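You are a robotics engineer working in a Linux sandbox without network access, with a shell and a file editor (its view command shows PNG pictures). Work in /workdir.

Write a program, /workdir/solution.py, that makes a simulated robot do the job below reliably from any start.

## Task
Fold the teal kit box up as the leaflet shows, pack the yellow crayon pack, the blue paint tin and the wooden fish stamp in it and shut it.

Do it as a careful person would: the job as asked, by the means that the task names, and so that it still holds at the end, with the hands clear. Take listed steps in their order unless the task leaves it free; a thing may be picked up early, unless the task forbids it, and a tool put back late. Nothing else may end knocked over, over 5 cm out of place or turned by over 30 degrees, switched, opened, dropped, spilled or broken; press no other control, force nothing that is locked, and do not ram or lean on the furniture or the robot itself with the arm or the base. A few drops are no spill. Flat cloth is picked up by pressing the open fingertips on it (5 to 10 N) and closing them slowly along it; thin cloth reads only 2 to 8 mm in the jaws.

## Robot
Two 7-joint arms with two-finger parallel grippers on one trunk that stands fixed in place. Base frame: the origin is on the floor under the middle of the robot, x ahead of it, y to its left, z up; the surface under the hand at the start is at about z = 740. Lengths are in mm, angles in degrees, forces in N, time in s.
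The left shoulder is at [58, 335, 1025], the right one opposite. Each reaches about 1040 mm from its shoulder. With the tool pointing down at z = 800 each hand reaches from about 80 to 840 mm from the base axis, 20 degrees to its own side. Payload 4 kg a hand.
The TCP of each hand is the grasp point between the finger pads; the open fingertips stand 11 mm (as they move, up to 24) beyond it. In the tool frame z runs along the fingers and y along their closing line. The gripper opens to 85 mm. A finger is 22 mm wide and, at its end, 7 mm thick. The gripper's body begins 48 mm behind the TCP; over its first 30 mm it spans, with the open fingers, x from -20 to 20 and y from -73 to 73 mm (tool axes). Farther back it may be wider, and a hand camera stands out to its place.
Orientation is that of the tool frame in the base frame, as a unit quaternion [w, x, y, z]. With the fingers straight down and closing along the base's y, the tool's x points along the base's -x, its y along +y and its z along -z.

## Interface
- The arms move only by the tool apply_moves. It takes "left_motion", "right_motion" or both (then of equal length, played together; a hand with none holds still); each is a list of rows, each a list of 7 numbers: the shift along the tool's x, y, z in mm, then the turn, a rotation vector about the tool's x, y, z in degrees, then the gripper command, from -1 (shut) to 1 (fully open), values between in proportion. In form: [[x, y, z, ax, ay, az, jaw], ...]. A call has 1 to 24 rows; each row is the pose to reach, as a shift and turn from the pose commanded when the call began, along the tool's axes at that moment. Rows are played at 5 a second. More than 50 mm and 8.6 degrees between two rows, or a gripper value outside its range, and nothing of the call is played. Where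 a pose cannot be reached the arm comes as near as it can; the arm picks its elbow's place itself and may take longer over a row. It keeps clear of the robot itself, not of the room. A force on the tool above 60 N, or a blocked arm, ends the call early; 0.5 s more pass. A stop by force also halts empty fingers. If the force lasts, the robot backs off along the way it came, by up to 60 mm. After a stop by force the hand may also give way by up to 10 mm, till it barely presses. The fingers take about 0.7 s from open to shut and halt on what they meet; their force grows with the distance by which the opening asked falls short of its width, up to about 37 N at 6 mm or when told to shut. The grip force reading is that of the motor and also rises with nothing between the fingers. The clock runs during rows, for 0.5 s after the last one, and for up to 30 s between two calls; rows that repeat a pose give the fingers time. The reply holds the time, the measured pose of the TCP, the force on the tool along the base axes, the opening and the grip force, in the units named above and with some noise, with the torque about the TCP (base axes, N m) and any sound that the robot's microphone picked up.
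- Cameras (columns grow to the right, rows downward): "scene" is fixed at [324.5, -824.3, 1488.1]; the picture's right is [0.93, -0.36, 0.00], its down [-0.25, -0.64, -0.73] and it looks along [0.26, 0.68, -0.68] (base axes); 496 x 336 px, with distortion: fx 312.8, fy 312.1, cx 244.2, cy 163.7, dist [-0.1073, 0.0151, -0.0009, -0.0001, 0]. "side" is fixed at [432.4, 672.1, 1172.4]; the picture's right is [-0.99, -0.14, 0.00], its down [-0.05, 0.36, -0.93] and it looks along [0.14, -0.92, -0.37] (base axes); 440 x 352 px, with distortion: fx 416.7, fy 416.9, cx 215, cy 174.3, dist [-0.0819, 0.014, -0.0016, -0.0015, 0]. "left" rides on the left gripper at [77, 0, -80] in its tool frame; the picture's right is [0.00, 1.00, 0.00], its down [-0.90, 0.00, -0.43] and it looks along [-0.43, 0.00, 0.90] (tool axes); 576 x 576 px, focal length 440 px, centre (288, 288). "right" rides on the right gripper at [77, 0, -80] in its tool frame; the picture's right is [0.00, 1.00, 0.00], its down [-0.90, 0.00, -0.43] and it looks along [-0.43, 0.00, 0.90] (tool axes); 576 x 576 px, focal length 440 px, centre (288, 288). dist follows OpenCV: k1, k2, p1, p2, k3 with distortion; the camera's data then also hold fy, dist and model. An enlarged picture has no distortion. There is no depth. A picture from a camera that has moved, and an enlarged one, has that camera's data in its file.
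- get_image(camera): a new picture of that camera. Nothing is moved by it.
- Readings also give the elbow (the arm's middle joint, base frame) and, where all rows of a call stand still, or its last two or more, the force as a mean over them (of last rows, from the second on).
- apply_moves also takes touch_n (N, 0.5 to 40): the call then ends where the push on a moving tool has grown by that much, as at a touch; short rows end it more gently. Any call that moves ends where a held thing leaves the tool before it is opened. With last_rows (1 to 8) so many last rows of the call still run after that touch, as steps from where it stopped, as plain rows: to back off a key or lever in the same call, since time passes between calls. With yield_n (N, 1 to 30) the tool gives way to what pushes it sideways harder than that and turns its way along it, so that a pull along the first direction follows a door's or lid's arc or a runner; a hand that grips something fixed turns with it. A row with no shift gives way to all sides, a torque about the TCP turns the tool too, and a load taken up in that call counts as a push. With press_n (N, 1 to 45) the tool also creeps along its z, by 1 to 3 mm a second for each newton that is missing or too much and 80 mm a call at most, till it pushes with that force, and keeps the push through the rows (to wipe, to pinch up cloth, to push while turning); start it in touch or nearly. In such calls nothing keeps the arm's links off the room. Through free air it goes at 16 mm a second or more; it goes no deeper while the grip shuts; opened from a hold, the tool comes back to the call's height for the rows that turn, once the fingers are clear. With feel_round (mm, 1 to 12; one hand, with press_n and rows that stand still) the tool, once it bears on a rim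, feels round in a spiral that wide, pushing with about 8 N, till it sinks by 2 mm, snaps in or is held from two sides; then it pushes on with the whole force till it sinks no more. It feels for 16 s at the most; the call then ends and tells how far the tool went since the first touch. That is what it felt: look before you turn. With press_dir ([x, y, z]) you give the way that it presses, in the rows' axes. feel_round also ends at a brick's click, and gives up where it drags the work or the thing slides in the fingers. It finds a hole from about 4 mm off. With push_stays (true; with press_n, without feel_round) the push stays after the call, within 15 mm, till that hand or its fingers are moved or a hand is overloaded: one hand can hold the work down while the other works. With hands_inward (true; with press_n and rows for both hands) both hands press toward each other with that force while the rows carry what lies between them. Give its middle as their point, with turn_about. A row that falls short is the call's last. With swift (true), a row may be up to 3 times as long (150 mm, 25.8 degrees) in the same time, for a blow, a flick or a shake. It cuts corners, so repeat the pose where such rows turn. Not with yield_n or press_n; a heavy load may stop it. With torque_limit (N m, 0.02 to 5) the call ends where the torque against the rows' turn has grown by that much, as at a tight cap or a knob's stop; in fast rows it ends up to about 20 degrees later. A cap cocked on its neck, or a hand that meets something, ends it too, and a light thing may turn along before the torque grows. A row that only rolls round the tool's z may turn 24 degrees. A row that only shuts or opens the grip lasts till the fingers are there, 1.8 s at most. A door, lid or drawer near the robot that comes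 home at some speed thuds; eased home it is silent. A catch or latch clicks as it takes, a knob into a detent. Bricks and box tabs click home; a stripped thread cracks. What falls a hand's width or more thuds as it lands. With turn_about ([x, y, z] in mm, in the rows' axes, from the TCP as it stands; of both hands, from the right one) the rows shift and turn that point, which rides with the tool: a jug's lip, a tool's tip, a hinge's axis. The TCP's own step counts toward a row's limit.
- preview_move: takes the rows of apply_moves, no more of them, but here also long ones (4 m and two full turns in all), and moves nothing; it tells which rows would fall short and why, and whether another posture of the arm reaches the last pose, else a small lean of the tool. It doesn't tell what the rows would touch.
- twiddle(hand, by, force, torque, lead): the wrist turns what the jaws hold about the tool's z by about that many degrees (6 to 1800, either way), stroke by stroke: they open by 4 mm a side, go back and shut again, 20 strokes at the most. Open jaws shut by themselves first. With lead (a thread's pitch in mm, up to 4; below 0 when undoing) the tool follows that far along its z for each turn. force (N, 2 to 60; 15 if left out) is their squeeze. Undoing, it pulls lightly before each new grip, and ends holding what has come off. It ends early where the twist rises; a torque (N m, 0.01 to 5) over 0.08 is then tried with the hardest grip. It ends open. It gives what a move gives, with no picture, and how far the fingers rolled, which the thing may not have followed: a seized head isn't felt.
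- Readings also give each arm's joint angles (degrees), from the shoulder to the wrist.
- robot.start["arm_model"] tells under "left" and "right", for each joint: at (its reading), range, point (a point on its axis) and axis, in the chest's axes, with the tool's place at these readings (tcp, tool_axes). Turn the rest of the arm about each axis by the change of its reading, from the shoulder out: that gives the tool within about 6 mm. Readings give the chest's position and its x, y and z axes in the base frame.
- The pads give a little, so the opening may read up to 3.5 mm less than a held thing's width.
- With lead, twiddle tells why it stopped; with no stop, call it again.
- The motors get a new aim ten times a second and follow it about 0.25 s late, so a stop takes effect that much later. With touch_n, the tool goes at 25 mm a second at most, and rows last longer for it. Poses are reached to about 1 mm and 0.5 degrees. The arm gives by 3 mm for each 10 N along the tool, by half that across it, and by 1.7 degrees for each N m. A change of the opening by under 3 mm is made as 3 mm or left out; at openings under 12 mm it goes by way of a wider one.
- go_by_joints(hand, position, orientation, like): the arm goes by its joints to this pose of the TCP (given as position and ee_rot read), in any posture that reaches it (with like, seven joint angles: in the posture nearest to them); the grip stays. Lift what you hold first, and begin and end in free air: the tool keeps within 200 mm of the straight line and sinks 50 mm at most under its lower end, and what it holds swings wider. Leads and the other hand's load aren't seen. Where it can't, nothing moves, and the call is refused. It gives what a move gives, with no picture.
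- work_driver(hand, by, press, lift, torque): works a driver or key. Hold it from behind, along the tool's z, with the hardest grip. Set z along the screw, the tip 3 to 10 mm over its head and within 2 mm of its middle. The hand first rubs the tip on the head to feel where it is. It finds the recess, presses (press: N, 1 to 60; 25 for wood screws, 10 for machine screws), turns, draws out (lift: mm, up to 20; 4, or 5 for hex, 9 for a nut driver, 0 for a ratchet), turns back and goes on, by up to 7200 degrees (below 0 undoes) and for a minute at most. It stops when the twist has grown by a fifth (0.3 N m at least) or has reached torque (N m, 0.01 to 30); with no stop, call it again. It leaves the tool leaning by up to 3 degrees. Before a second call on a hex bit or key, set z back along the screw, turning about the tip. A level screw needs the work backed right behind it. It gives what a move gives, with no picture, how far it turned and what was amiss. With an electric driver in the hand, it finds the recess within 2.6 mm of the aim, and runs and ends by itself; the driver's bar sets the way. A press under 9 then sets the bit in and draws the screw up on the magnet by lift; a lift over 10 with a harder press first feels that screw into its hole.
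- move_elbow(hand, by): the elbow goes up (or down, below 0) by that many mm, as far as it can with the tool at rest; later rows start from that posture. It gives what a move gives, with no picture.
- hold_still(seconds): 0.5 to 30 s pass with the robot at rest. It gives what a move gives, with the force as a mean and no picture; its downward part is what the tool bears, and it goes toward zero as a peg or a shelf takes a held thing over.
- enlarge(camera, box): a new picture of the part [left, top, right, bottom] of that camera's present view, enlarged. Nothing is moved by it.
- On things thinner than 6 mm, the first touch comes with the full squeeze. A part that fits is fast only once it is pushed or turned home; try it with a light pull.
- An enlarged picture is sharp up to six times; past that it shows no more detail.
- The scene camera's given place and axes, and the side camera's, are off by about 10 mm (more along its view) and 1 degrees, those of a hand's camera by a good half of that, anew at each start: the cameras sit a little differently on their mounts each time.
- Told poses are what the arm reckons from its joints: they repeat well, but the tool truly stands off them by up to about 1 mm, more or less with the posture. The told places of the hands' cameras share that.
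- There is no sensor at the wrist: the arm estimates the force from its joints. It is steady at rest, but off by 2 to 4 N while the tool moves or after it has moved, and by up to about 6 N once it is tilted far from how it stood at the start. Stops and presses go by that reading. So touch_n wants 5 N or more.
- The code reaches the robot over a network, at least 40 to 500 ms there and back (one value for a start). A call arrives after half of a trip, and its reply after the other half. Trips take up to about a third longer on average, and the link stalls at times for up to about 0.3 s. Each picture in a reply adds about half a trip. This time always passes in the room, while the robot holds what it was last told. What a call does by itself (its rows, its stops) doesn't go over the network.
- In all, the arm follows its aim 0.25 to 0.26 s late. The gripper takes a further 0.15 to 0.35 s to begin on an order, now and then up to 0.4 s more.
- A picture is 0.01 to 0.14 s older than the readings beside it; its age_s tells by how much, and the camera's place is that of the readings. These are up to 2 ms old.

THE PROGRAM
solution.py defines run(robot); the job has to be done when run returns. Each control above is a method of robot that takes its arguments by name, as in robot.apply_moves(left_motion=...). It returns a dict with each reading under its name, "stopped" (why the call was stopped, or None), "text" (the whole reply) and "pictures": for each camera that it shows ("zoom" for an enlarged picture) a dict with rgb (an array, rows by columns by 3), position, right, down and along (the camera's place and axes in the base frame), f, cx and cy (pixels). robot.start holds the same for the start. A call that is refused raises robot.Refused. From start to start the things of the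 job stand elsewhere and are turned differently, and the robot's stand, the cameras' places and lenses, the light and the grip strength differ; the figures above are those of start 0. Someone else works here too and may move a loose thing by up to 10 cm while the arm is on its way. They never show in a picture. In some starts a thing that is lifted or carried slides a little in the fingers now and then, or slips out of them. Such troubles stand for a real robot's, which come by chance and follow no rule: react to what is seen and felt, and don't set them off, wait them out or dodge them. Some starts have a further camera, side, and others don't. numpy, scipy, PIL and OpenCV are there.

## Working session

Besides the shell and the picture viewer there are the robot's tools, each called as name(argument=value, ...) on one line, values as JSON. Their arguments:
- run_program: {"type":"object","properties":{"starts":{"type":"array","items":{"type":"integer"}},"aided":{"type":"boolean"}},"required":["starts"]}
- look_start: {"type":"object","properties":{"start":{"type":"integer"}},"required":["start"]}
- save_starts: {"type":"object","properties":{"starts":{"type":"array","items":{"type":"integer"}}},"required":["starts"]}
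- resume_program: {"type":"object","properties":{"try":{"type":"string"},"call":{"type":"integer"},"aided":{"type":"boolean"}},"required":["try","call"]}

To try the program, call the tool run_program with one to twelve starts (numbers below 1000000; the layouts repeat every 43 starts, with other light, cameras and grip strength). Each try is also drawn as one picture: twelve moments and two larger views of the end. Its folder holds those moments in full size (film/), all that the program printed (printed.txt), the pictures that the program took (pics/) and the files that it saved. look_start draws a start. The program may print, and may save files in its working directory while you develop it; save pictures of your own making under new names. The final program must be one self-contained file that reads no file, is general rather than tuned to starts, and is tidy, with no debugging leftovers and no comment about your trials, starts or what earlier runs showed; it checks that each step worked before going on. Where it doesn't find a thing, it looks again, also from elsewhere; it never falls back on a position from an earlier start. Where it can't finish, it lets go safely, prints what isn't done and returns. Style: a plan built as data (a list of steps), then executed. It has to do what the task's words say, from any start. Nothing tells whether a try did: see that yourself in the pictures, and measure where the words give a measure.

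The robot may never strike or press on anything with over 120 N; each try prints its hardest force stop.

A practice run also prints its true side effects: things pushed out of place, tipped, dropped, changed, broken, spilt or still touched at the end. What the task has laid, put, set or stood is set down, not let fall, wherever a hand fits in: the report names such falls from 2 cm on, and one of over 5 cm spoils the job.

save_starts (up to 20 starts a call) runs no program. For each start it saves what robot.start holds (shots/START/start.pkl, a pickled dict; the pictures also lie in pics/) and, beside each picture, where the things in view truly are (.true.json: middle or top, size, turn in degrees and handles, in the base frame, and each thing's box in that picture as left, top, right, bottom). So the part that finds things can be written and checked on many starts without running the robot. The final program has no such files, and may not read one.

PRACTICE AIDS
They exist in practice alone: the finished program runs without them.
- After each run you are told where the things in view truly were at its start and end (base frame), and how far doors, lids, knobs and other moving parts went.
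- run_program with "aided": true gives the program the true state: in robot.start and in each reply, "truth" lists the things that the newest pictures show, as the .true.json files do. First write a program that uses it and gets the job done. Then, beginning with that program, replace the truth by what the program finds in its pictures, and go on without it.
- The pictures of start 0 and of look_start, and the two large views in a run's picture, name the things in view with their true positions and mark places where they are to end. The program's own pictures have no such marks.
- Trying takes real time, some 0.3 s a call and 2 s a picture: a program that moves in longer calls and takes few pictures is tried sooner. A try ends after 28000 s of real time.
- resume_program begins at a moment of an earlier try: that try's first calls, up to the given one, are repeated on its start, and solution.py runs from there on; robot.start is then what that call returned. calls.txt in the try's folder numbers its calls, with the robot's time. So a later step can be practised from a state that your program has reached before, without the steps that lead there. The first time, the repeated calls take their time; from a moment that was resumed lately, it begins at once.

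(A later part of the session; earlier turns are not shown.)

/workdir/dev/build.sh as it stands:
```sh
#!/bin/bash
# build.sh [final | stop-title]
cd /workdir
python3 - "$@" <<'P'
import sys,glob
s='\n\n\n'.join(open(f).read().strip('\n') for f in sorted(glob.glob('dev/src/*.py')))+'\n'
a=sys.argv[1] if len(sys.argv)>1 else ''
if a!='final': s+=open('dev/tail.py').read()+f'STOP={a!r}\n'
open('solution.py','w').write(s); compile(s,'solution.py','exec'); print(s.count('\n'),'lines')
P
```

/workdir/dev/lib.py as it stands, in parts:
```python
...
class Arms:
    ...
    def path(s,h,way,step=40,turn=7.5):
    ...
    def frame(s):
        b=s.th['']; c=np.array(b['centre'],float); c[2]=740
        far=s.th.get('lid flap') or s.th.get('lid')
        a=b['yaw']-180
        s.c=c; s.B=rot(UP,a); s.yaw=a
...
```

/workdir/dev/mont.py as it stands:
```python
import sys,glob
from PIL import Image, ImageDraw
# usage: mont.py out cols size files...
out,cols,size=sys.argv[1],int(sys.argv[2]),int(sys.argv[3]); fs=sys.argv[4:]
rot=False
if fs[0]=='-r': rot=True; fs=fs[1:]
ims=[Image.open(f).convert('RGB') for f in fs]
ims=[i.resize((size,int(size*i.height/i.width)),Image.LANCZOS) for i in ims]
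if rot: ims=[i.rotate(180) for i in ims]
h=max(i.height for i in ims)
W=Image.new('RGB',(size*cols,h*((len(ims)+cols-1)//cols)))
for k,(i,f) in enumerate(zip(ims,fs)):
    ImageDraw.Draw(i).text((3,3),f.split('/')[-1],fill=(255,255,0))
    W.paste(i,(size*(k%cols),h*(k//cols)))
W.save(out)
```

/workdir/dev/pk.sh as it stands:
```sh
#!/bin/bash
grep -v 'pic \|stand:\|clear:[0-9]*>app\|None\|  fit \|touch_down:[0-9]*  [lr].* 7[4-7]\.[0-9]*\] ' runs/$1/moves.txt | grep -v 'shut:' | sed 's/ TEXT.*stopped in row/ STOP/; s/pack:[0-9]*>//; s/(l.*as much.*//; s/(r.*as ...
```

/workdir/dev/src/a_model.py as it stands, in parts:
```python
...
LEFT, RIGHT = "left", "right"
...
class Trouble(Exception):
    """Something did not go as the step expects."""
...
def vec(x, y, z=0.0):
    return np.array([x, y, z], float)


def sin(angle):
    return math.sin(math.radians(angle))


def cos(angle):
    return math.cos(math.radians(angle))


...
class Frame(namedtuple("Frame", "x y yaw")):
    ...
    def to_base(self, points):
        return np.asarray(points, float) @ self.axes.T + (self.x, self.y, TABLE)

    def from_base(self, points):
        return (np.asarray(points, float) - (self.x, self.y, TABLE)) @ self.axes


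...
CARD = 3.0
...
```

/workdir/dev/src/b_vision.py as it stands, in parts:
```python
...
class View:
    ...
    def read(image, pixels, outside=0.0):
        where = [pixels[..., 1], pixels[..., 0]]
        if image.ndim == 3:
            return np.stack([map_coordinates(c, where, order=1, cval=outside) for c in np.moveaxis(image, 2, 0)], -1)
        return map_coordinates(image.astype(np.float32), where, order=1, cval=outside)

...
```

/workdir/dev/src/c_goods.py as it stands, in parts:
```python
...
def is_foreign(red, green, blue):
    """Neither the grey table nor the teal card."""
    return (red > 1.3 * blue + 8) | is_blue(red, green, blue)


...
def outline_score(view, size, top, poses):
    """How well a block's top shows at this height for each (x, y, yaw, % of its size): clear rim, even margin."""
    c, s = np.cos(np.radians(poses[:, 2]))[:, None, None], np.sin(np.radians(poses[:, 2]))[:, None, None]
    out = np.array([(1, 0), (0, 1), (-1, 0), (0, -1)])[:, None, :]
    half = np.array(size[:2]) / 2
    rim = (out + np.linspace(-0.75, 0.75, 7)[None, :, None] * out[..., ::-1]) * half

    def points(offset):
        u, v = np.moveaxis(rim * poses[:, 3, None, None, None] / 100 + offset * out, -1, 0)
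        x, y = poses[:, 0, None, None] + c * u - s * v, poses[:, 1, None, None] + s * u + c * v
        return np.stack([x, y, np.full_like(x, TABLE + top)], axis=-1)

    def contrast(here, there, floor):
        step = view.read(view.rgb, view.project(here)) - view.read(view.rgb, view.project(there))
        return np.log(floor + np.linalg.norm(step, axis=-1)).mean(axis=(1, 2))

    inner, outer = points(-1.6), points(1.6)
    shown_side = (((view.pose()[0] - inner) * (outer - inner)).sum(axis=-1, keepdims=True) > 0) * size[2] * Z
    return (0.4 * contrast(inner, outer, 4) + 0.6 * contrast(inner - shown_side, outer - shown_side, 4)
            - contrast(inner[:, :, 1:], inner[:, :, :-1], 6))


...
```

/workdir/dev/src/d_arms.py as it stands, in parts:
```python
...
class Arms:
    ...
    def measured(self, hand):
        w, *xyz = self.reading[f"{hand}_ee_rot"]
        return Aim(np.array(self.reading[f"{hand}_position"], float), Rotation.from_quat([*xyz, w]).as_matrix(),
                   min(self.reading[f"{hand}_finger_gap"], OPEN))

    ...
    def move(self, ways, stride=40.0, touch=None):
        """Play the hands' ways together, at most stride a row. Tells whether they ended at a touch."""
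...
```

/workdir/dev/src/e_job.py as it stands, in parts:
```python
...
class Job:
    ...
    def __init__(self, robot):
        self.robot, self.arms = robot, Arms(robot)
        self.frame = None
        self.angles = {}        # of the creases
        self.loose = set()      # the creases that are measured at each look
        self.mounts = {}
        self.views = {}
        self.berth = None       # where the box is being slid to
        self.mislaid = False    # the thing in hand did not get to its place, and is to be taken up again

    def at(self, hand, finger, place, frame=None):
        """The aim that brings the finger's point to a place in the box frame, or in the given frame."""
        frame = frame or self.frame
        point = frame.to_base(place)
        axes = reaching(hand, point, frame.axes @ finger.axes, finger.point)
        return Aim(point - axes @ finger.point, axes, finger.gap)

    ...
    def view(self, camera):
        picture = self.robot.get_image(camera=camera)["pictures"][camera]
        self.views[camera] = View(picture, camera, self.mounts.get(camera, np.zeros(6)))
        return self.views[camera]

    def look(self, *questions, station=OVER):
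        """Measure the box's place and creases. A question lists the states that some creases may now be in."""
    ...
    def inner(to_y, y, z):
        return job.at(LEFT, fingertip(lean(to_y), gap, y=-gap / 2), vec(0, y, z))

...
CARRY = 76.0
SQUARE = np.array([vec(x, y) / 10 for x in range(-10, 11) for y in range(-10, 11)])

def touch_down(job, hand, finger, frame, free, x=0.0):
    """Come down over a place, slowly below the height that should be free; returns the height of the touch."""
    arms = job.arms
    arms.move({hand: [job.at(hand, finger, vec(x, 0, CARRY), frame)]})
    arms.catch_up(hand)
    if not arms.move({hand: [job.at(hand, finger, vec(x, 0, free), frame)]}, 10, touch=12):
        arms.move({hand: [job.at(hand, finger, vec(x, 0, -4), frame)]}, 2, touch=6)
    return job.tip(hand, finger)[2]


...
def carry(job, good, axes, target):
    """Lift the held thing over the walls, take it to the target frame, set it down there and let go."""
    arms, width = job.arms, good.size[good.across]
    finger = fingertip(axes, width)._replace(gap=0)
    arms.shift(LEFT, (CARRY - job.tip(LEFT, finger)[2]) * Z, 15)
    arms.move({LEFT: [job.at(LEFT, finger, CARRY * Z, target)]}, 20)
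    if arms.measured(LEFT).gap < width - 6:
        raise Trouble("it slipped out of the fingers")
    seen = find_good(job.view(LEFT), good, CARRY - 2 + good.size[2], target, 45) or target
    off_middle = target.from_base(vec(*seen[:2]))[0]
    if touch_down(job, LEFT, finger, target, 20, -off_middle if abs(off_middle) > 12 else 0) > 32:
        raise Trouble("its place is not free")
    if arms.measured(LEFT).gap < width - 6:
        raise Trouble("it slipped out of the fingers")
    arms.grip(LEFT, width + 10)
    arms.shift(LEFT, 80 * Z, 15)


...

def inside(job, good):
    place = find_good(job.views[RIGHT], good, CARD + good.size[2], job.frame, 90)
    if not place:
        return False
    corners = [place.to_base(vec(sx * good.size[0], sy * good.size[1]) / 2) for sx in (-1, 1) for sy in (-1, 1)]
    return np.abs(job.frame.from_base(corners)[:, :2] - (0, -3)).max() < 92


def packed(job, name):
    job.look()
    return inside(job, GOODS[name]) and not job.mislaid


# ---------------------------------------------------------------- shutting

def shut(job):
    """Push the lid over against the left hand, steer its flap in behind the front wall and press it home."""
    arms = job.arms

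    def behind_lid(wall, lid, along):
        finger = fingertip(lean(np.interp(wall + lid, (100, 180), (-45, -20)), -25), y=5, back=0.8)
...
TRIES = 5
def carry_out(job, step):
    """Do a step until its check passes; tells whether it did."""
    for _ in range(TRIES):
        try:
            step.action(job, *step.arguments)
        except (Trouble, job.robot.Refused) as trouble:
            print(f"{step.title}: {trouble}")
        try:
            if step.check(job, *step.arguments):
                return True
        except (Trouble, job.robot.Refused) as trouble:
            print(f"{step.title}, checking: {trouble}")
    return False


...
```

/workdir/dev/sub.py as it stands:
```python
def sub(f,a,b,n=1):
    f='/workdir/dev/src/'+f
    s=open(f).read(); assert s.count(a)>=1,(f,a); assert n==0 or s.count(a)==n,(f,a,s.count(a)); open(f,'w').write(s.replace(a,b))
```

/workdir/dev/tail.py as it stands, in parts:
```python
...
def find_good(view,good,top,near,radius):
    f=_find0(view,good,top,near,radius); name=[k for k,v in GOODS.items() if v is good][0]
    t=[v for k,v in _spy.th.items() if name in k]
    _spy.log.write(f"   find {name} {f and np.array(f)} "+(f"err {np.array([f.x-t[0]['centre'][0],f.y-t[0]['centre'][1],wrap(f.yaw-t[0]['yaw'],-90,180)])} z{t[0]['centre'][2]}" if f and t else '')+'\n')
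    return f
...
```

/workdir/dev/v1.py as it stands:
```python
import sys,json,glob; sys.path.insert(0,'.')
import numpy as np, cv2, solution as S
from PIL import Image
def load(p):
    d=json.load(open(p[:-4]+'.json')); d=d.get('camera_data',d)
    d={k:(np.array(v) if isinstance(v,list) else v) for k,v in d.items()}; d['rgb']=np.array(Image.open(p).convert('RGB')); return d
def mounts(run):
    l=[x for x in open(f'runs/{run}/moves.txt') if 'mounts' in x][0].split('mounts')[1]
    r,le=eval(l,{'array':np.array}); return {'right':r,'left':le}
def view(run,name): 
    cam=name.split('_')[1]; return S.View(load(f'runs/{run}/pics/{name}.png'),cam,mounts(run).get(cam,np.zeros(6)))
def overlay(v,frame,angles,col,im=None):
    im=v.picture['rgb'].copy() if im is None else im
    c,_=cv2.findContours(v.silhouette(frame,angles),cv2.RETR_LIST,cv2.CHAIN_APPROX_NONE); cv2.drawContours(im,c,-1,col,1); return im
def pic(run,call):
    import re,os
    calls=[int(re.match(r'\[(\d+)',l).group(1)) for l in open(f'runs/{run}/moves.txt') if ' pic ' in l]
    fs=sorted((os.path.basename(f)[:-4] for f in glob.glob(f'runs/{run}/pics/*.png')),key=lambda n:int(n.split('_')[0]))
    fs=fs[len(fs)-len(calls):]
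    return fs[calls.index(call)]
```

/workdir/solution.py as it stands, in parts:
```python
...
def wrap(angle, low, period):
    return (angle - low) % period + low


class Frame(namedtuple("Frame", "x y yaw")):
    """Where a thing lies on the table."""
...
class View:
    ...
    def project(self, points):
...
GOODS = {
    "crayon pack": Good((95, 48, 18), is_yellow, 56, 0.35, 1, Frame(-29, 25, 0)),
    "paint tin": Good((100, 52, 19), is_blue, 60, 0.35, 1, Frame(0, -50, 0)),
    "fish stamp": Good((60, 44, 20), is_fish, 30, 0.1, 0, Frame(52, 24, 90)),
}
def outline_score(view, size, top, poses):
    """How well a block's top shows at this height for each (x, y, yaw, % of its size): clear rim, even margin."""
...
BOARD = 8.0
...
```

```bash
cd /workdir; dev/pk.sh 068_start67 | sed -n '/pack the paint tin #1/,/pack the fish stamp #1/p' | head -60; grep 'shut:\|shut the\|   fit' runs/068_start67/moves.txt | tail -52 | sed 's/ TEXT.*stopped in row/ STOP/; s/:[0-9]*>/>/g' | grep -v 'pic \|stand>' | cut -c1-200 | head -34
```

```text
== pack the paint tin #1
   find paint tin [634.4 124.2  92.8] err [0.4 0.2 0.8] z757.0
[323] 695 pick:1062  l:[ 65.4 221.5 114.3] F[-1.4 -0.3  2.3] g85  box[-0.4  1.4] 0.4
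   find paint tin [635.2 121.5  93. ] err [ 1.2 -2.5  1. ] z757.0
   find fish stamp [552.4 119.3  92.6] err [ 1.4 -1.7  0.6] z758.0
[326] 704 pick>touch_down:977  l:[ 71.6 218.   25. ] F[-2.   1.1  3.2] g70  box[-0.4  1.4] 0.4 STOP 6 
[327] 704 pick:1074  l:[ 71.2 218.3  30.5] F[-2.3 -0.1  0.8] g70  box[-0.4  1.4] 0.4
[328] 707 pick>grip:519  l:[ 73.6 218.   27.3] F[-0.3  0.4  5.8] g0  box[-0.4  1.4] 0.4
[329] 709 pick>grip:519  l:[ 73.6 217.8  35.4] F[-2.   1.1  1.4] g71  box[-0.4  1.4] 0.4
== pack the paint tin #2
   find paint tin [671.5 122.9  98.8] err [ 0.5 -1.1  0.8] z757.0
[338] 730 pick:1062  l:[103.3 220.9 114.9] F[-1.2  1.8  1.9] g85  box[-0.3  1. ] 0.4
   find paint tin [672.3 121.9  99. ] err [ 1.3 -2.1  1. ] z757.0
   find fish stamp [552.4 119.6  92.9] err [ 1.4 -1.4  0.9] z758.0
[340] 735 pick>touch_down:975  l:[103.5 220.1  76. ] F[-1.5  1.   1.2] g70  box[-0.3  1. ] 0.4
[341] 738 pick>touch_down:977  l:[103.6 218.7  15.8] F[-1.6  0.5  1.3] g70  box[-0.3  1. ] 0.4
[342] 740 pick>touch_down:978  l:[104.4 219.1   8.2] F[-2.4  0.7  2. ] g70  box[-0.3  1. ] 0.4 STOP 8 
[343] 741 pick:1074  l:[103.8 218.9  15.2] F[-1.   1.4  2.4] g70  box[-0.3  1. ] 0.4
[344] 742 pick>grip:519  l:[103.7 219.   10.8] F[-0.7  1.4  2.3] g52  box[-0.3  1. ] 0.4
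[345] 744 carry:1085  l:[103.4 218.4  75. ] F[-1.3  0.7  0.2] g52  box[-0.3  1. ] 0.4
[346] 748 carry:1086  l:[ -1.8 -50.2  75.7] F[-2.   1.8  0.3] g52  box[-0.3  1. ] 0.4
   find paint tin [ 534.6 -148.6    0.2] err [-37.4  -0.6  -0.8] z822.0
[349] 753 carry>touch_down:977  l:[ 36.7 -50.2  19.7] F[-1.6  0.5 -0.2] g52  box[-0.3  1. ] 0.4
[350] 756 carry>touch_down:978  l:[ 37.1 -49.8  10. ] F[-1.1 -0.1  2.8] g52  box[-0.3  1. ] 0.4 STOP 9 
[351] 757 carry>grip:519  l:[ 36.9 -49.9  12.2] F[-1.1 -0.3  2.1] g62 fBE=85 box[-0.3  1. ] 0.4
[352] 759 carry:1096  l:[ 36.8 -50.8  92. ] F[-1.3 -0.1  0.4] g62  box[-0.3  1. ] 0.4
   find paint tin [ 611.  -149.9    0.7] err [ 0.  -2.9 -0.3] z752.0
== pack the fish stamp #1
[388] 836 shut:1147  r:[  -1.8 -348.8   10.5] F[-0.4  1.  -0.6] g0  box[-0.6 -0. ] 0.3
[389] 845 shut:1151  r:[  -1.9 -240.5  157.3] F[-0.8  1.1  0. ] g0 LID=1 box[-0.6 -0. ] 0.3
[390] 853 shut:1151  r:[ -2.1 -86.9 155.1] F[0.  1.2 0.7] g0 BW=90 LID=8 box[-1.6 -0. ] 0.3
[391] 858 shut:1151  r:[ -2.2   7.1 105.4] F[-0.8  1.1  1.8] g0 LID=63 box[-1.5  4. ] -0.7
[392] 860 shut:1153  l:[  0.3 119.1 109.1] F[-1.   1.3 -0.6] g0  box[-1.5  4. ] -0.7
[393] 861 shut:1154  l:[  0.6  89.8 118.2] F[-0.6  1.5 -0.9] g0  box[-1.5  4. ] -0.7
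[394] 863 shut:1155  l:[  0.7  77.4 111.6] F[-0.8  4.6 -0.4] g0 BW=88 LID=66 FL=104 box[-1.5  4. ] -0.7
[395] 865 shut:1156  l:[ 0.  85.6 62. ] F[-1.   3.7  0.1] g0 r:[-1.5 21.6 79.4] F[-2.6 -2.7  9.8] g0 LID=79 FL=110 box[-1.5  4. ] -0.7
[396] 866 shut:1158  l:[  0.1 115.2  71.5] F[-1.5  1.3 -1.7] g0 FL=95 box[-1.5  4. ] -0.7
[397] 867 shut:1159  l:[ -0.7 185.6 141.6] F[-0.2  1.5 -1.4] g0  box[-1.5  4. ] -0.7
[398] 870 shut:1160  r:[ 1.8 31.6 77.6] F[-11.3 -13.5  51.6] g0 FL=97 box[ 1.6 12. ] -0.7
[399] 901 shut>wait:523  l:[ -0.1 185.8 141.1] F[-0.9  1.9 -1.4] g0 r:[-0.8 34.7 53.1] F[ 1.1 -0.3  8.6] g0 LID=92 FL=89 fW=146 fS=90 box[ 1.6 14. ] 0.3
[400] 932 shut>wait:523  l:[ -0.1 185.8 141.1] F[-0.8  1.7 -1.4] g0 r:[-0.9 34.9 53.1] F[ 1.1 -0.   8.8] g0  box[ 1.6 14. ] 0.3
[401] 962 shut>wait:523  l:[ -0.1 185.8 141.1] F[-0.8  1.7 -1.5] g0 r:[-1.  35.1 53.1] F[1.2 0.1 8.6] g0  box[ 1.6 14. ] 0.3
[402] 965 shut:1163  r:[-1.9 34.3 73.6] F[ 0.2  0.6 -0.5] g0 LID=85 FL=92 fW=118 box[ 1.6 14. ] 0.3
[403] 966 is_shut>clear>approach:497  r:[ -1.8  27.2 147.3] F[-0.1  2.  -0.6] g0 LID=81 fW=93 box[ 1.6 14. ] 0.3
[404] 977 is_shut>wait:523  l:[  0.1 185.8 141. ] F[-0.7  1.9 -1.5] g0 r:[ -1.9  27.4 146.8] F[ 0.2  2.  -0.4] g0  box[ 1.6 14. ] 0.3
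   fit 2 share 0.93 [573.5 -83.4   0.9] err[ 0.5 -0.4] -0.1 nS=90 nFE=90 nBE=90 fS=90 fFE=90 fBE=90 h0=90 h1=82 h2=98 FL=88 fW=93 nW=94 BW=89 LID=92
== shut the lid #2
[410] 987 shut>descend:574  l:[ -2.1 116.9  74.2] F[-0.8  1.8 -0.5] g0  box[-0.5  0.4] 0.1
[411] 990 shut>descend:577  l:[  0.3 117.5  30.2] F[ 0.   1.4 -0.7] g0  box[-0.5  0.4] 0.1
[412] 991 shut:1144  l:[  0.8 105.2  30. ] F[-1.   1.9 -0.9] g0  box[-0.5  0.4] 0.1
[413] 993 shut:1145  r:[  -1.9 -402.1  196. ] F[0.8 2.7 0.1] g0  box[-0.5  0.4] 0.1
[414] 994 shut>descend:574  r:[  -2.2 -393.1   71.3] F[-0.4  1.9  0.9] g0  box[-0.5  0.4] 0.1
[415] 997 shut>descend:577  r:[  -2.  -393.    15.9] F[-0.6  2.6  0.9] g0  box[-0.5  0.4] 0.1
[416] 999 shut:1147  r:[  -2.1 -347.8   10.3] F[0.2 2.  0. ] g0  box[-0.5  0.4] 0.1
[417] 1008 shut:1151  r:[  -1.2 -240.3  155.7] F[-1.2  1.9  0.1] g0  box[-0.5  0.4] 0.1
[418] 1015 shut:1151  r:[ -1.2 -85.8 153.3] F[-0.8  1.7  0.1] g0  box[-0.5  0.4] 0.1
[419] 1020 shut:1151  r:[ -1.4   7.  103.9] F[-0.5  2.1 -0.5] g0  box[-0.5  0.4] 0.1
[420] 1022 shut:1153  l:[  0.1 120.5 110.3] F[-1.6  1.5 -0.8] g0  box[-0.5  0.4] 0.1
[421] 1023 shut:1154  l:[  0.6  90.4 120.2] F[-0.8  2.   0.1] g0  box[-0.5  0.4] 0.1
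[422] 1024 shut:1155  l:[  0.1  77.5 112.5] F[ 0.   1.7 -1.1] g0  box[-0.5  0.4] 0.1
[423] 1026 shut:1156  l:[ 0.7 86.7 62.6] F[-1.1  3.7 -1.3] g0 r:[-1.6 22.6 73.4] F[0.5 2.  1.6] g0 LID=86 box[-0.5 -0.6] 0.1
[424] 1027 shut:1158  l:[ -0.5 115.7  72.6] F[-0.5  1.9 -1.1] g0  box[-0.5 -0.6] 0.1
```

```bash
cd /workdir; python3 - <<'E'
import sys; sys.path.insert(0,'dev')
from v1 import *
import re,os
fs=[]
for r in ['068_start67','068_start63','068_start101']:
    L=open(f'runs/{r}/moves.txt').read().split('\n')
    for i,l in enumerate(L):
        if 'carry:' in l and ' pic left' in l:
            fs.append(f"runs/{r}/pics/{pic(r,int(re.match(r'.([0-9]+)',l).group(1)))}.png"); print(r,L[i+1])
os.system('python3 dev/mont.py dev/m.png 3 300 '+' '.join(fs[:6]))
E
grep -h -A1 'carry:.* pic left' runs/068_*/moves.txt | grep find | sed 's/.*find //; s/\[.*err//' | sort | paste - - - -
```

```text
068_start67    find crayon pack [543.5 -74.4   1.3] err [-0.5 -0.4  0.3] z822.0
068_start67    find paint tin [ 534.6 -148.6    0.2] err [-37.4  -0.6  -0.8] z822.0
068_start67    find fish stamp [623.4 -75.3  93.5] err [-0.6 -0.3  0.5] z823.0
068_start63    find crayon pack [544.6 -87.    0.5] err [-0.4 -2.  -0.5] z822.0
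068_start63    find paint tin [ 587.8 -161.3    2.2] err [12.8 -2.3  1.2] z824.0
068_start63    find fish stamp [626.1 -85.4  91.9] err [ 2.1 -1.4  0.9] z826.0
068_start101    find crayon pack [537.2 -86.1   0.2] err [-5.8 -1.1  0.2] z821.0
068_start101    find paint tin [ 567.8 -161.3   -1.1] err [-5.2 -0.3 -1.1] z821.0
068_start101    find fish stamp [622.4 -86.5  89.8] err [-1.6 -1.5 -0.2] z826.0
crayon pack  [ 1.7 -2.3  1.7] z824.0	crayon pack  [ 1.8 -0.9 -0.1] z822.0	crayon pack  [-0.4 -2.  -0.5] z822.0	crayon pack  [-0.5 -0.4  0.3] z822.0
crayon pack  [-4.   0.7 -0.4] z821.0	crayon pack  [-4.7  0.1 -0.3] z823.0	crayon pack  [-5.4 -1.4 -1.3] z820.0	crayon pack  [-5.8 -1.1  0.2] z821.0
fish stamp  [ 2.1 -1.4  0.9] z826.0	fish stamp  [ 3.8 -1.6  0. ] z825.0	fish stamp  [-0.6 -0.3  0.5] z823.0	fish stamp  [-1.1  0.8 -0.2] z824.0
fish stamp  [-1.6 -1.5 -0.2] z826.0	fish stamp  [-1.8 -1.5  0.4] z826.0	fish stamp  [-4.  -1.7 -0.4] z824.0	fish stamp None 
paint tin  [ 1.7 -1.2 -0.2] z823.0	paint tin  [ 2.8 -0.8 -0.6] z825.0	paint tin  [-0.8 -1.4  0.3] z823.0	paint tin  [-2.1  1.   1. ] z823.0
paint tin  [-37.4  -0.6  -0.8] z822.0	paint tin  [-5.2 -0.3 -1.1] z821.0	paint tin  [-5.5 -0.6  1.4] z823.0	paint tin  [12.8 -2.3  1.2] z824.0
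```

View /workdir/dev/m.png

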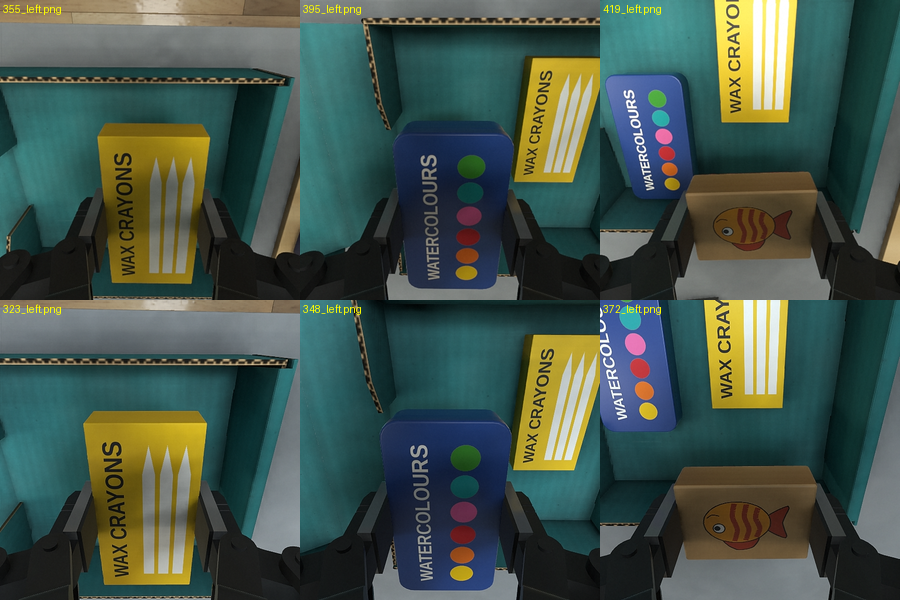

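```bash
cd /workdir; python3 - <<'E'
import glob,re,numpy as np
slot={'crayon pack':(-29,25),'paint tin':(0,-50),'fish stamp':(52,24)}
res={}
for f in sorted(glob.glob('runs/05[89]_*/moves.txt')+glob.glob('runs/068_*/moves.txt')):
    L=open(f).read().split('\n')
    for i,l in enumerate(L):
        if l.startswith('   find') and L[i-1].startswith('   fit') and 'z75' in l:
            m=re.match(r'   find (\w+ \w+) \[(.*?)\] err \[(.*?)\] z(.*)',l); p=np.array(m.group(2).split(),float); e=np.array(m.group(3).split(),float)
            b=np.array(re.search(r'\[(.*?)\]',L[i-1]).group(1).split(),float); a=np.radians(b[2]); d=p[:2]-b[:2]
            q=np.array([d[0]*np.cos(a)+d[1]*np.sin(a),-d[0]*np.sin(a)+d[1]*np.cos(a)])-slot[m.group(1)]
            res.setdefault(m.group(1),[]).append(f"{q[0]:.0f},{q[1]:.0f}({np.hypot(*e[:2]):.0f})")
for k,v in res.items(): print(k,' '.join(v))
E
```

```text
crayon pack 1,-3(2) 10,-2(1) 1,-1(1) 6,-2(2) 3,-2(1) 9,1(1) 1,0(1) 2,1(2) -1,1(1) 2,1(1) 3,-2(2) -0,0(2) 3,-2(1) -2,2(1) 0,-1(1) 3,-2(3) 4,-3(2) 2,-1(1) 2,2(2) 2,-2(2) 4,-4(3) 4,-1(1) -1,-2(2)
paint tin 4,-3(2) 14,-2(2) 3,0(0) -9,-2(3) 4,-1(1) 2,-0(0) 1,-0(1) 3,0(2) 0,1(0) 2,-0(1) 3,-2(3) 0,1(2) 4,-2(2) -1,1(2) 2,-2(1) 4,-1(2) 8,-3(2) 3,-1(1) 2,0(0) -12,-2(2) 5,-4(3) 39,-1(3) 0,-3(2)
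fish stamp 4,-2(2) 4,-3(2) 3,-0(0) 1,-3(2) -0,-1(1) 1,0(1) 2,-1(0) 0,-0(1) 2,1(1) 1,-3(3) 6,-3(3) -1,1(2) 9,-3(3) -0,-2(1) 1,-1(1) 5,-2(2) 6,-1(2) 4,-1(1) 1,1(1) 3,-1(2) 5,-6(4) 2,-2(1) 2,-2(1)
```

```bash
cd /workdir/dev; python3 - <<'E'
from sub import sub
sub('e_job.py','''    seen = find_good(job.view(LEFT), good, CARRY - 2 + good.size[2], target, 45) or target
    off_middle = target.from_base(vec(*seen[:2]))[0]
    if touch_down(job, LEFT, finger, target, 20, -off_middle if abs(off_middle) > 12 else 0) > 32:
''','''    if touch_down(job, LEFT, finger, target, 20) > 32:
''')
sub('e_job.py','''    arms.move({LEFT: [job.at(LEFT, finger, CARRY * Z, target)]}, 20)
    if arms.measured(LEFT).gap < width - 6:
        raise Trouble("it slipped out of the fingers")
''','''    arms.move({LEFT: [job.at(LEFT, finger, CARRY * Z, target)]}, 20)
''')
sub('e_job.py','def touch_down(job, hand, finger, frame, free, x=0.0):','def touch_down(job, hand, finger, frame, free):')
sub('e_job.py','vec(x, 0, CARRY), frame)]})\n    arms.catch_up','CARRY * Z, frame)]})\n    arms.catch_up')
sub('e_job.py','vec(x, 0, free)','free * Z')
sub('e_job.py','vec(x, 0, -4)','-4 * Z')
s=open('src/e_job.py').read()
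a=s.index('def inside(job, good):'); b=s.index('# ---------------------------------------------------------------- shutting')
s=s[:a]+'''def packed(job, name):
    """The thing was set down in the box. If it lies in the way of the lid's wings, it is moved once more."""
    good = GOODS[name]
    job.look()
    place = find_good(job.views[RIGHT], good, CARD + good.size[2], job.frame, 90)
    if not place or job.mislaid:
        return False
    points = job.frame.from_base(place.to_base(SQUARE * good.size / 2))
    return np.abs(points[:, :2] - (0, -3)).max() < (86 if job.tries == 1 else 92)


'''+s[b:]
open('src/e_job.py','w').write(s)
sub('e_job.py','''    for _ in range(TRIES):
        try:
''','''    for tries in range(1, TRIES + 1):
        job.tries = tries
        try:
''')
sub('e_job.py','''        self.mislaid = False ''','''        self.tries = 0          # of the present step
        self.mislaid = False ''')
E
sed -n '/^def carry(/,/^def pack(/p' src/e_job.py
```

```text
def carry(job, good, axes, target):
    """Lift the held thing over the walls, take it to the target frame, set it down there and let go."""
    arms, width = job.arms, good.size[good.across]
    finger = fingertip(axes, width)._replace(gap=0)
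    arms.shift(LEFT, (CARRY - job.tip(LEFT, finger)[2]) * Z, 15)
    arms.move({LEFT: [job.at(LEFT, finger, CARRY * Z, target)]}, 20)
    if touch_down(job, LEFT, finger, target, 20) > 32:
        raise Trouble("its place is not free")
    if arms.measured(LEFT).gap < width - 6:
        raise Trouble("it slipped out of the fingers")
    arms.grip(LEFT, width + 10)
    arms.shift(LEFT, 80 * Z, 15)


def pack(job, name):
```

```bash
cd /workdir; cat > dev/x5.py <<'E'

_td0=touch_down; _off=list(OFF)
def touch_down(job,hand,finger,frame,free):
    if free==BOARD+8 and job.tries==1:
        frame=Frame(*frame.to_base(vec(_off.pop(0),0))[:2],frame.yaw)
    return _td0(job,hand,finger,frame,free)
E
dev/build.sh ""; echo "OFF=[22,-37,-14]" >> solution.py; cat dev/x5.py >> solution.py
```

```text
1311 lines
```

resume_program(try="059_start12", call=253, aided=true)

```text
start 12: the program ran to its end; ended at 1943 s after 477 calls; force stops 3, the hardest at 66 N; side effects: none; picture: runs/069_start12/film.png
truly, at the start (base frame, mm): teal kit box middle [511.0, -103.0, 741.0], turned 177.0 degrees; yellow crayon pack middle [589.0, 227.0, 757.0], turned -92.0 degrees; teal kit box inside top [511.0, -104.0, 743.0], turned 177.0 degrees; blue paint tin middle [504.0, 230.0, 757.0], turned -92.0 degrees; wooden fish stamp middle [421.0, 233.0, 758.0], turned -92.0 degrees; teal kit box right back ear middle [387.0, -219.0, 741.0], turned to 0.0 degrees (shut 90.0, open 0.0); teal kit box right side middle [393.0, -97.0, 741.0], turned to 0.0 degrees (shut 90.0, open 0.0); teal kit box back wall middle [505.0, -226.0, 741.0], turned to -0.0 degrees (shut 90.0, open 0.0); goods board middle [504.0, 230.0, 744.0], turned -92.0 degrees; teal kit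 box right lid wing middle [391.0, -342.0, 741.0], turned to 0.0 degrees (shut 90.0, open 0.0); teal kit box lid middle [499.0, -344.0, 741.0], turned to 0.0 degrees (shut 90.0, open 0.0); teal kit box right front ear middle [398.0, 25.0, 741.0], turned to -0.0 degrees (shut 90.0, open 0.0); teal kit box left back ear middle [623.0, -230.0, 741.0], turned to 0.0 degrees (shut 90.0, open 0.0); teal kit box front wall middle [516.0, 21.0, 741.0], turned to -0.0 degrees (shut 90.0, open 0.0); teal kit box left side middle [629.0, -108.0, 741.0], turned to 0.0 degrees (shut 90.0, open 0.0); teal kit box inner wall middle [519.0, 80.0, 741.0], turned to -0.0 degrees (shut 90.0, open 0.0)
truly, at the end (base frame, mm): teal kit box middle [525.0, -62.0, 741.0], turned -179.0 degrees; yellow crayon pack middle [496.0, -29.0, 752.0], turned -176.0 degrees; teal kit box inside top [525.0, -63.0, 743.0], turned -179.0 degrees; blue paint tin middle [559.0, -80.0, 752.0], turned 179.0 degrees; wooden fish stamp middle [589.0, -23.0, 753.0], turned -91.0 degrees; teal kit box lid flap middle [524.0, 22.0, 810.0], turned to 91.9 degrees (shut 90.0, open 0.0); teal kit box lid middle [526.0, -72.0, 813.0], turned to 81.5 degrees (shut 90.0, open 0.0); teal kit box wall top middle [524.0, 32.0, 794.0], turned to 91.4 degrees (shut 90.0, open 0.0); goods board middle [504.0, 230.0, 744.0], turned -92.0 degrees; teal kit box right lid wing middle [439.0, -65.0, 794.0], turned to 91.0 degrees (shut 90.0, open 0.0); teal kit box left lid wing middle [611.0, -63.0, 794.0], turned to 92.9 degrees (shut 90.0, open 0.0); teal kit box inner wall middle [524.0, 28.0, 768.0], turned to 87.9 degrees (shut 90.0, open 0.0); teal kit box front wall middle [524.0, 35.0, 768.0], turned to 89.5 degrees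 (shut 90.0, open 0.0); teal kit box right side middle [434.0, -63.0, 768.0], turned to 91.1 degrees (shut 90.0, open 0.0); teal kit box left side middle [616.0, -61.0, 768.0], turned to 91.2 degrees (shut 90.0, open 0.0); teal kit box back wall middle [526.0, -160.0, 768.0], turned to 86.6 degrees (shut 90.0, open 0.0)
truly, parts that move: teal kit box right back ear turns from 90 (shut) to 0 (open) degrees: 0 at the start, 0 to 106.7 on the way, 90.3 at the end; teal kit box right side turns from 90 (shut) to 0 (open) degrees: 0 at the start, 0 to 91.4 on the way, 91.1 at the end; teal kit box back wall turns from 90 (shut) to 0 (open) degrees: -0 at the start, -0 to 91.1 on the way, 86.6 at the end; teal kit box right lid wing turns from 90 (shut) to 0 (open) degrees: 0 at the start, 0 to 93.7 on the way, 91 at the end; teal kit box lid turns from 90 (shut) to 0 (open) degrees: 0 at the start, -2.4 to 91.5 on the way, 81.5 at the end; teal kit box right front ear turns from 90 (shut) to 0 (open) degrees: -0 at the start, -0 to 89.6 on the way, 89.6 at the end; teal kit box left back ear turns from 90 (shut) to 0 (open) degrees: 0 at the start, 0 to 92.1 on the way, 88.5 at the end; teal kit box front wall turns from 90 (shut) to 0 (open) degrees: -0 at the start, -0 to 89.9 on the way, 89.5 at the end
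restored /workdir/runs/059_start12/job.pkl 10
[89] t=780 pack the crayon pack x2 ok 
pack the paint tin: something is in the way of the left hand
[212] t=1071 pack the paint tin x2 ok 
pack the fish stamp: the fingers did not shut on its sides
[349] t=1396 pack the fish stamp x2 ok 
    [367] 1450 shut:1155  r:[ 1.9 30.6 79.2] F[ 0.5 -2.4 10.5] g0 nBE=98 box[ 2.  12.1] -0.7 TEXT['stopped in row 13 (right hand): the force on the tool passed its limit at 66 N (the readings are from after the stop); the commanded pose is now the measured one']
shut the lid: the move was stopped: stopped in row 13 (right hand): the force on the tool passed its limit at 66 N (the readings are from after the stop); the commanded pose is now the measured one
    [391] 1521 shut:1155  r:[ 1.9 30.8 79.8] F[ 0.8 -2.4 10.4] g0 nBE=93 BW=90 LID=78 FL=96 box[2.5 8.9] 0.2 TEXT['stopped in row 13 (right hand): the force on the tool passed its limit at 62 N (the readings are from after the stop); the commanded pose is now the 
shut the lid: the move was stopped: stopped in row 13 (right hand): the force on the tool passed its limit at 62 N (the readings are from after the stop); the commanded pose is now the measured one
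    [415] 1591 shut:1155  r:[ 2.5 31.2 80.2] F[-0.8 -3.1  9. ] g0 nBE=94 BW=90 FL=96 box[4.6 7.7] -0.2 TEXT['stopped in row 14 (right hand): the force on the tool passed its limit at 62 N (the readings are from after the stop); the commanded pose is now the measur
shut the lid: the move was stopped: stopped in row 14 (right hand): the force on the tool passed its limit at 62 N (the readings are from after the stop); the commanded pose is now the measured one
[477] t=1942 shut the lid x5 FAILED
```

```bash
cd /workdir; dev/pk.sh 069_start12 | grep 'find\|drag:\|==\|STOP\|descend\|grip' | head -70
```

```text
== pack the crayon pack #1
   find crayon pack [590.6 227.1  87.8] err [ 1.6  0.1 -0.2] z757.0
   find crayon pack [589.5 226.4  89.6] err [ 0.5 -0.6  1.6] z757.0
   find paint tin [504.8 228.2  88.2] err [ 0.8 -1.8  0.2] z757.0
[8] 600 pick>touch_down>touch_down:979  l:[ 92.8 362.1   8.1] F[0.9 0.1 0.9] g67  box[-1.3  0.2] 0.4 STOP 8 
[10] 603 pick>grip:519  l:[ 92.8 362.1  10.4] F[ 1.4  0.1 -2.2] g48  box[-1.3  0.2] 0.4
[15] 615 carry>touch_down>touch_down:979  l:[-29.   25.4  16.5] F[1.2 0.1 1.1] g48  box[-1.3  0.2] 0.4 STOP 4 
[16] 616 carry>grip:519  l:[-29.   25.3  18.4] F[ 1.5 -0.3  0.6] g58  box[-1.3  0.2] 0.4
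   find crayon pack [452.6 -86.9   0.1] err [-0.4  0.1  0.1] z752.0
== pack the crayon pack #2
   find crayon pack [452.9 -86.4   0.3] err [-0.1  0.6  0.3] z752.0
   find crayon pack [452.5 -87.9   0. ] err [-0.5 -0.9  0. ] z752.0
[33] 656 pick>draw_clear>drag>touch_down>touch_down:979  r:[  1. -49.   4.] F[2.4 0.8 2.8] g0  box[-0.3 -0.1] 0.3 STOP 16 
[34] 657 pick>draw_clear>drag:997  r:[  0.8 -48.8   3.1] F[-1.8 -1.8 20.4] g0  box[-0.3 -0.1] 0.3
[37] 665 pick>draw_clear>drag>touch_down>touch_down:979  l:[-42.   24.5  20.8] F[1.2 0.6 2.5] g0  box[-0.3  0.9] 0.3 STOP 10 
[38] 667 pick>draw_clear>drag:999  l:[-28.5  24.5  20.8] F[-2.2 -0.6  5.1] g0  box[0.7 0.9] 0.3
   find crayon pack [458.4 -88.4   0.2] err [-1.6 -1.4  0.2] z752.0
[47] 690 pick>draw_clear>drag>touch_down>touch_down:979  r:[ -0.2 -48.4   4.2] F[ 0.5 -2.3  3.3] g0  box[0.7 0.9] 0.3 STOP 16 
[48] 692 pick>draw_clear>drag:997  r:[ -0.2 -48.3   3. ] F[-4.7 -4.9 21. ] g0  box[0.7 0.9] 0.3
[51] 700 pick>draw_clear>drag>touch_down>touch_down:979  l:[-36.6  23.   20.7] F[ 1.1 -0.2  1. ] g0  box[1.7 0.9] 1.3 STOP 10 
[52] 702 pick>draw_clear>drag:999  l:[-27.1  22.3  20.6] F[-2.6 -1.1  5.2] g0  box[1.7 0.9] 1.3
   find crayon pack [464.  -87.6   0.5] err [-1.  -0.6 -0.5] z752.0
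[61] 724 pick>draw_clear>drag>touch_down>touch_down:979  r:[  0.  -48.5   4.1] F[ 1.9 -2.   3.4] g0  box[1.7 0.9] 1.3 STOP 16 
[62] 726 pick>draw_clear>drag:997  r:[  0.2 -48.2   3. ] F[-2.  -4.4 20.3] g0  box[1.7 0.9] 1.3
[65] 733 pick>draw_clear>drag>touch_down>touch_down:979  l:[-30.3  25.2  20.8] F[ 1.1 -0.3  2.1] g0  box[1.7 1.9] 1.3 STOP 10 
[66] 734 pick>draw_clear>drag:999  l:[-25.2  22.2  20.7] F[-3.6  2.6  6.7] g0  box[2.7 1.9] 1.3
   find crayon pack [466.3 -88.3   0.7] err [-0.7 -0.3 -0.3] z752.0
[74] 752 pick>touch_down>touch_down:979  l:[-28.1  24.5  21. ] F[0.9 0.1 1.7] g0  box[2.7 1.9] 1.3 STOP 16 
[75] 754 pick>descend:575  l:[-28.1  24.6  75.8] F[ 0.8 -0.1 -0.1] g65  box[2.7 1.9] 1.3
[76] 757 pick>descend:578  l:[-28.7  25.   10.6] F[ 1.3 -0.3  2.6] g66  box[2.7 1.9] 1.3
[77] 759 pick>grip:519  l:[-28.8  24.8   7.2] F[ 1.1 -0.5  1.5] g48  box[2.7 0.9] 1.3
[82] 768 carry>touch_down>touch_down:979  l:[-28.6  25.9   7.5] F[1.4 0.6 2.2] g48  box[2.7 0.9] 1.3 STOP 10 
[83] 770 carry>grip:519  l:[-28.6  25.7   9.5] F[ 1.4 -0.1  1.2] g58  box[2.7 0.9] 1.3
   find crayon pack [467.9 -86.9  -0.2] err [-0.1  0.1 -0.2] z752.0
== pack the paint tin #1
   find paint tin [504.5 229.9  87.9] err [ 0.5 -0.1 -0.1] z757.0
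   find paint tin [505.2 228.5  88.9] err [ 1.2 -1.5  0.9] z757.0
   find fish stamp [421.7 232.1  88.8] err [ 0.7 -0.9  0.8] z758.0
[97] 805 pick>touch_down>touch_down:979  l:[  9.3 303.3   8. ] F[2.1 0.3 1.8] g70  box[-0.4 -0.4] 0.7 STOP 7 
[99] 808 pick>grip:519  l:[  9.3 302.7  10.4] F[ 0.8  0.6 -0.9] g52  box[-0.4 -0.4] 0.7
[104] 820 carry>touch_down>touch_down:979  l:[  0.1 -51.1   5.1] F[0.8 1.  2.1] g52  box[-0.4 -0.4] 0.7 STOP 11 
[105] 822 carry>grip:519  l:[  0.1 -51.1   7.3] F[0.8 1.1 1.9] g62  box[-0.4 -0.4] 0.7
   find paint tin [ 536.9 -162.2    0.4] err [-0.1 -0.2  0.4] z752.0
== pack the paint tin #2
   find paint tin [ 535.8 -159.2   -0.8] err [-1.2  2.8 -0.8] z752.0
   find paint tin [ 536.3 -162.8    0.9] err [-0.7 -0.8  0.9] z752.0
   find crayon pack [467.8 -89.3   0.3] err [-0.2 -2.3  0.3] z752.0
[122] 860 pick>draw_clear>drag>touch_down>touch_down:979  l:[-45.4  45.5  21.4] F[1.7 0.3 2.3] g0  box[-0.3 -0.4] 0.7 STOP 7 
[123] 862 pick>draw_clear>drag:997  l:[-45.2  45.2  21.3] F[-2.   5.2 19.3] g0  box[-0.3 -0.4] 0.7
[126] 870 pick>draw_clear>drag>touch_down>touch_down:979  r:[ 38.9 -51.6  22.7] F[ 2.  -0.1  4. ] g0  box[-0.3 -0.4] 0.7 STOP 7 
[127] 873 pick>draw_clear>drag:999  r:[ 26.2 -29.7  22.5] F[ 4.  -4.3  8.8] g0  box[-0.3 -0.4] 0.7
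   find paint tin [ 524.5 -141.8    5. ] err [-0.5 -0.8 -1. ] z752.0
   find paint tin [ 524.4 -141.6    5.5] err [-0.6 -0.6 -0.5] z752.0
   find crayon pack [468.4 -89.5  -0. ] err [ 0.4 -2.5 -0. ] z752.0
[138] 898 pick>draw_clear>drag>touch_down>touch_down:979  l:[-44.8  45.6  21.5] F[0.5 0.1 1.1] g0  box[-0.3 -0.4] 0.7 STOP 8 
[139] 900 pick>draw_clear>drag:997  l:[-44.7  45.5  21.4] F[-3.1  4.1 18.2] g0  box[-0.3 -0.4] 0.7
[142] 907 pick>draw_clear>drag>touch_down>touch_down:979  r:[ 27.5 -31.2  22.9] F[ 2.8 -2.1  3.7] g0  box[-0.3 -0.4] 0.7 STOP 9 
[143] 909 pick>draw_clear>drag:999  r:[ 27.9 -20.2  22.6] F[ 3.7 -2.3  6.9] g0  box[-0.3 -0.4] 0.7
   find paint tin [ 525.5 -132.8    2.8] err [-0.5 -0.8 -0.2] z752.0
   find crayon pack [472.  -84.1   4. ] err [3.  0.9 0. ] z752.0
[152] 932 pick>draw_clear>drag>touch_down>touch_down:979  l:[-44.7  44.9  21.5] F[ 1.5 -0.2  3.2] g0  box[-0.3 -0.4] 0.7 STOP 8 
[153] 934 pick>draw_clear>drag:997  l:[-44.5  44.7  21.4] F[-2.3  4.4 20. ] g0  box[ 0.7 -0.4] 0.7
[156] 941 pick>draw_clear>drag>touch_down>touch_down:979  r:[ 28.2 -20.6  22.7] F[4.1 0.4 3. ] g0  box[ 0.7 -0.4] 0.7 STOP 9 
[157] 942 pick>draw_clear>drag:999  r:[ 24.3 -25.6  22.6] F[7.2 2.5 7. ] g0  box[ 0.7 -0.4] 0.7
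   find paint tin [ 521.7 -137.8    1.4] err [-0.3  0.2 -1.6] z752.0
   find crayon pack [476.4 -86.    5.3] err [ 7.4 -0.   1.3] z752.0
[166] 965 pick>draw_clear>drag>touch_down>touch_down:979  l:[-45.9  44.   21.6] F[ 0.7 -1.2  1.7] g0  box[ 0.7 -0.4] 0.7 STOP 7 
[167] 966 pick>draw_clear>drag:997  l:[-45.8  43.9  21.5] F[-3.1  2.4 18.2] g0  box[ 0.7 -1.4] 0.7
[170] 974 pick>draw_clear>drag>touch_down>touch_down:979  r:[ 24.  -27.   22.7] F[ 4.  -0.7  4.8] g0  box[ 0.7 -1.4] 0.7 STOP 9 
[171] 975 pick>draw_clear>drag:999  r:[ 25.7 -21.8  22.5] F[ 5.  -2.4  8.9] g0  box[ 0.7 -1.4] 0.7
```

```bash
cd /workdir; dev/build.sh final; cat > dev/g5.py <<'E'
import sys; sys.path.insert(0,'dev')
from v1 import *
import v1,re,pickle,os
from solution import *
m0=v1.mounts
v1.mounts=lambda r: m0(r if 'mounts' in open(f'runs/{r}/moves.txt').read() else '059_'+r[4:])
cases=[]
for r in sorted(glob.glob('runs/058_*')+glob.glob('runs/059_*')+glob.glob('runs/06[5678]_*')+glob.glob('runs/07*')):
    r=r[5:]; L=open(f'runs/{r}/moves.txt').read().split('\n')
    for i,l in enumerate(L):
        if ' pic left' in l and 'carry:' in l and L[i+1].startswith('   find') and 'err' in L[i+1]:
            m=re.match(r'   find (\w+ \w+) \[(.*?)\] err \[(.*?)\] z(.*)',L[i+1]); n=m.group(1); f=np.array(m.group(2).split(),float)-np.array(m.group(3).split(),float)
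            cases.append((r,n,view(r,pic(r,int(re.match(r'\[(\d+)',l).group(1)))),f))
def m1(v,g,t):
    xs=np.arange(-45,45.1,1.0)
    poses=np.array([(*t.to_base(vec(x,y))[:2],t.yaw+g.slot.yaw,100) for x in xs for y in (-1.5,0,1.5)])
    sc=np.max([outline_score(v,g.size,CARRY-h+g.size[2],poses) for h in (2,7)],axis=0).reshape(-1,3).max(axis=1)
    return xs[sc.argmax()]
def m2(v,g,t):
    L=g.size[1-g.across]/2; xs=np.arange(-45,45.1,1.0); W=g.size[g.across]
    def line(x,z): return v.read(v.rgb,v.project(t.to_base([[vec(a,b,z) for b in np.linspace(-0.3*W,0.3*W,9)] for a in x])),np.nan)
    def step(x,z):
        a,b=np.log(line(x-1.5,z)+15),np.log(line(x+1.5,z)+15); d=a-b; d-=d.mean(axis=2,keepdims=True)
        return np.nan_to_num(np.percentile(np.linalg.norm(d,axis=2),25,axis=1))
    sc=step(xs-L,CARRY-3)
    return xs[sc.argmax()]
for M in (m1,m2):
    res={}
    for r,n,v,f in cases:
        g=GOODS[n]; t=Frame(f[0],f[1],wrap(f[2]-g.slot.yaw,-90,180))
        res.setdefault(n,[]).append(int(M(v,g,t)))
    for k in res: print(M.__name__,k,*res[k])
E
python3 dev/g5.py
```

```text
1223 lines
m1 crayon pack -3 -2 0 -1 1 -2 -3 0 4 -3 -2 0 -7 2 -1 -2 -6 -14 -3 -4 1 2 -1 -6 -1 -4
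m1 paint tin -4 -43 8 3 1 1 -1 1 7 -3 4 -8 6 2 4 -6 -5 -1 4 4 1 0 -2
m1 fish stamp 3 2 4 5 0 5 -2 5 4 2 -2 1 4 2 -1 4 3
m2 crayon pack -3 -4 -1 1 0 -2 -1 0 1 1 -2 1 -7 2 0 -2 -1 -1 -5 -4 0 1 -1 -4 0 -2
m2 paint tin -45 -43 -40 -35 -42 -39 4 0 4 -42 -40 -6 6 -42 4 -5 -4 -41 -40 5 -45 -41 -38
m2 fish stamp -26 -26 -24 -24 -32 -27 -42 -24 -28 3 -33 -33 -26 -27 -31 -27 -27
```

```bash
cd /workdir/dev; python3 - <<'E'
from sub import sub
sub('c_goods.py','''            - contrast(inner[:, :, 1:], inner[:, :, :-1], 6))
''','''            - contrast(inner[:, :, 1:], inner[:, :, :-1], 6) - 2 * view.read(view.teal, view.project(inner)).mean(axis=(1, 2)))
''')
E
cd ..; dev/build.sh final; sed -i 's/for M in (m1,m2)/for M in (m1,m3)/' dev/g5.py; python3 - <<'E'
s=open('/workdir/dev/g5.py').read()
s=s.replace("for M in","""def m3(v,g,t):
    xs=np.arange(0,95.0); W=g.size[g.across]
    px=v.project(t.to_base([[vec(-a,b,CARRY-3) for b in np.linspace(-0.35*W,0.35*W,11)] for a in xs]))
    own=is_foreign(*np.moveaxis(v.read(v.rgb,px),2,0)).mean(axis=1)>0.2
    return g.size[1-g.across]/2-xs[np.argmin(own)]
for M in""")
open('/workdir/dev/g5.py','w').write(s)
E
python3 dev/g5.py
```

```text
1223 lines
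m1 crayon pack -3 -2 0 -1 1 -4 -3 0 4 -3 -2 0 -7 2 -1 -2 -6 -5 -3 -4 1 2 -1 -6 -1 -4
m1 paint tin -4 -6 8 3 1 1 -1 1 7 -3 4 -8 6 2 4 -6 -5 -1 4 4 1 0 -2
m1 fish stamp 3 2 4 5 0 5 -2 5 4 2 -2 1 4 2 -1 4 3
m3 crayon pack -3 -5 -1 0 0 -3 -2 0 0 0 -3 0 -7 1 0 -2 -2 -2 -6 -4 0 0 -2 -4 -1 -2
m3 paint tin -3 -4 0 1 -1 -1 0 50 0 45 2 -7 2 1 1 -6 46 0 2 0 -4 49 -1
m3 fish stamp 0 3 4 5 1 5 -6 5 4 2 -1 -2 4 3 -1 1 1
```

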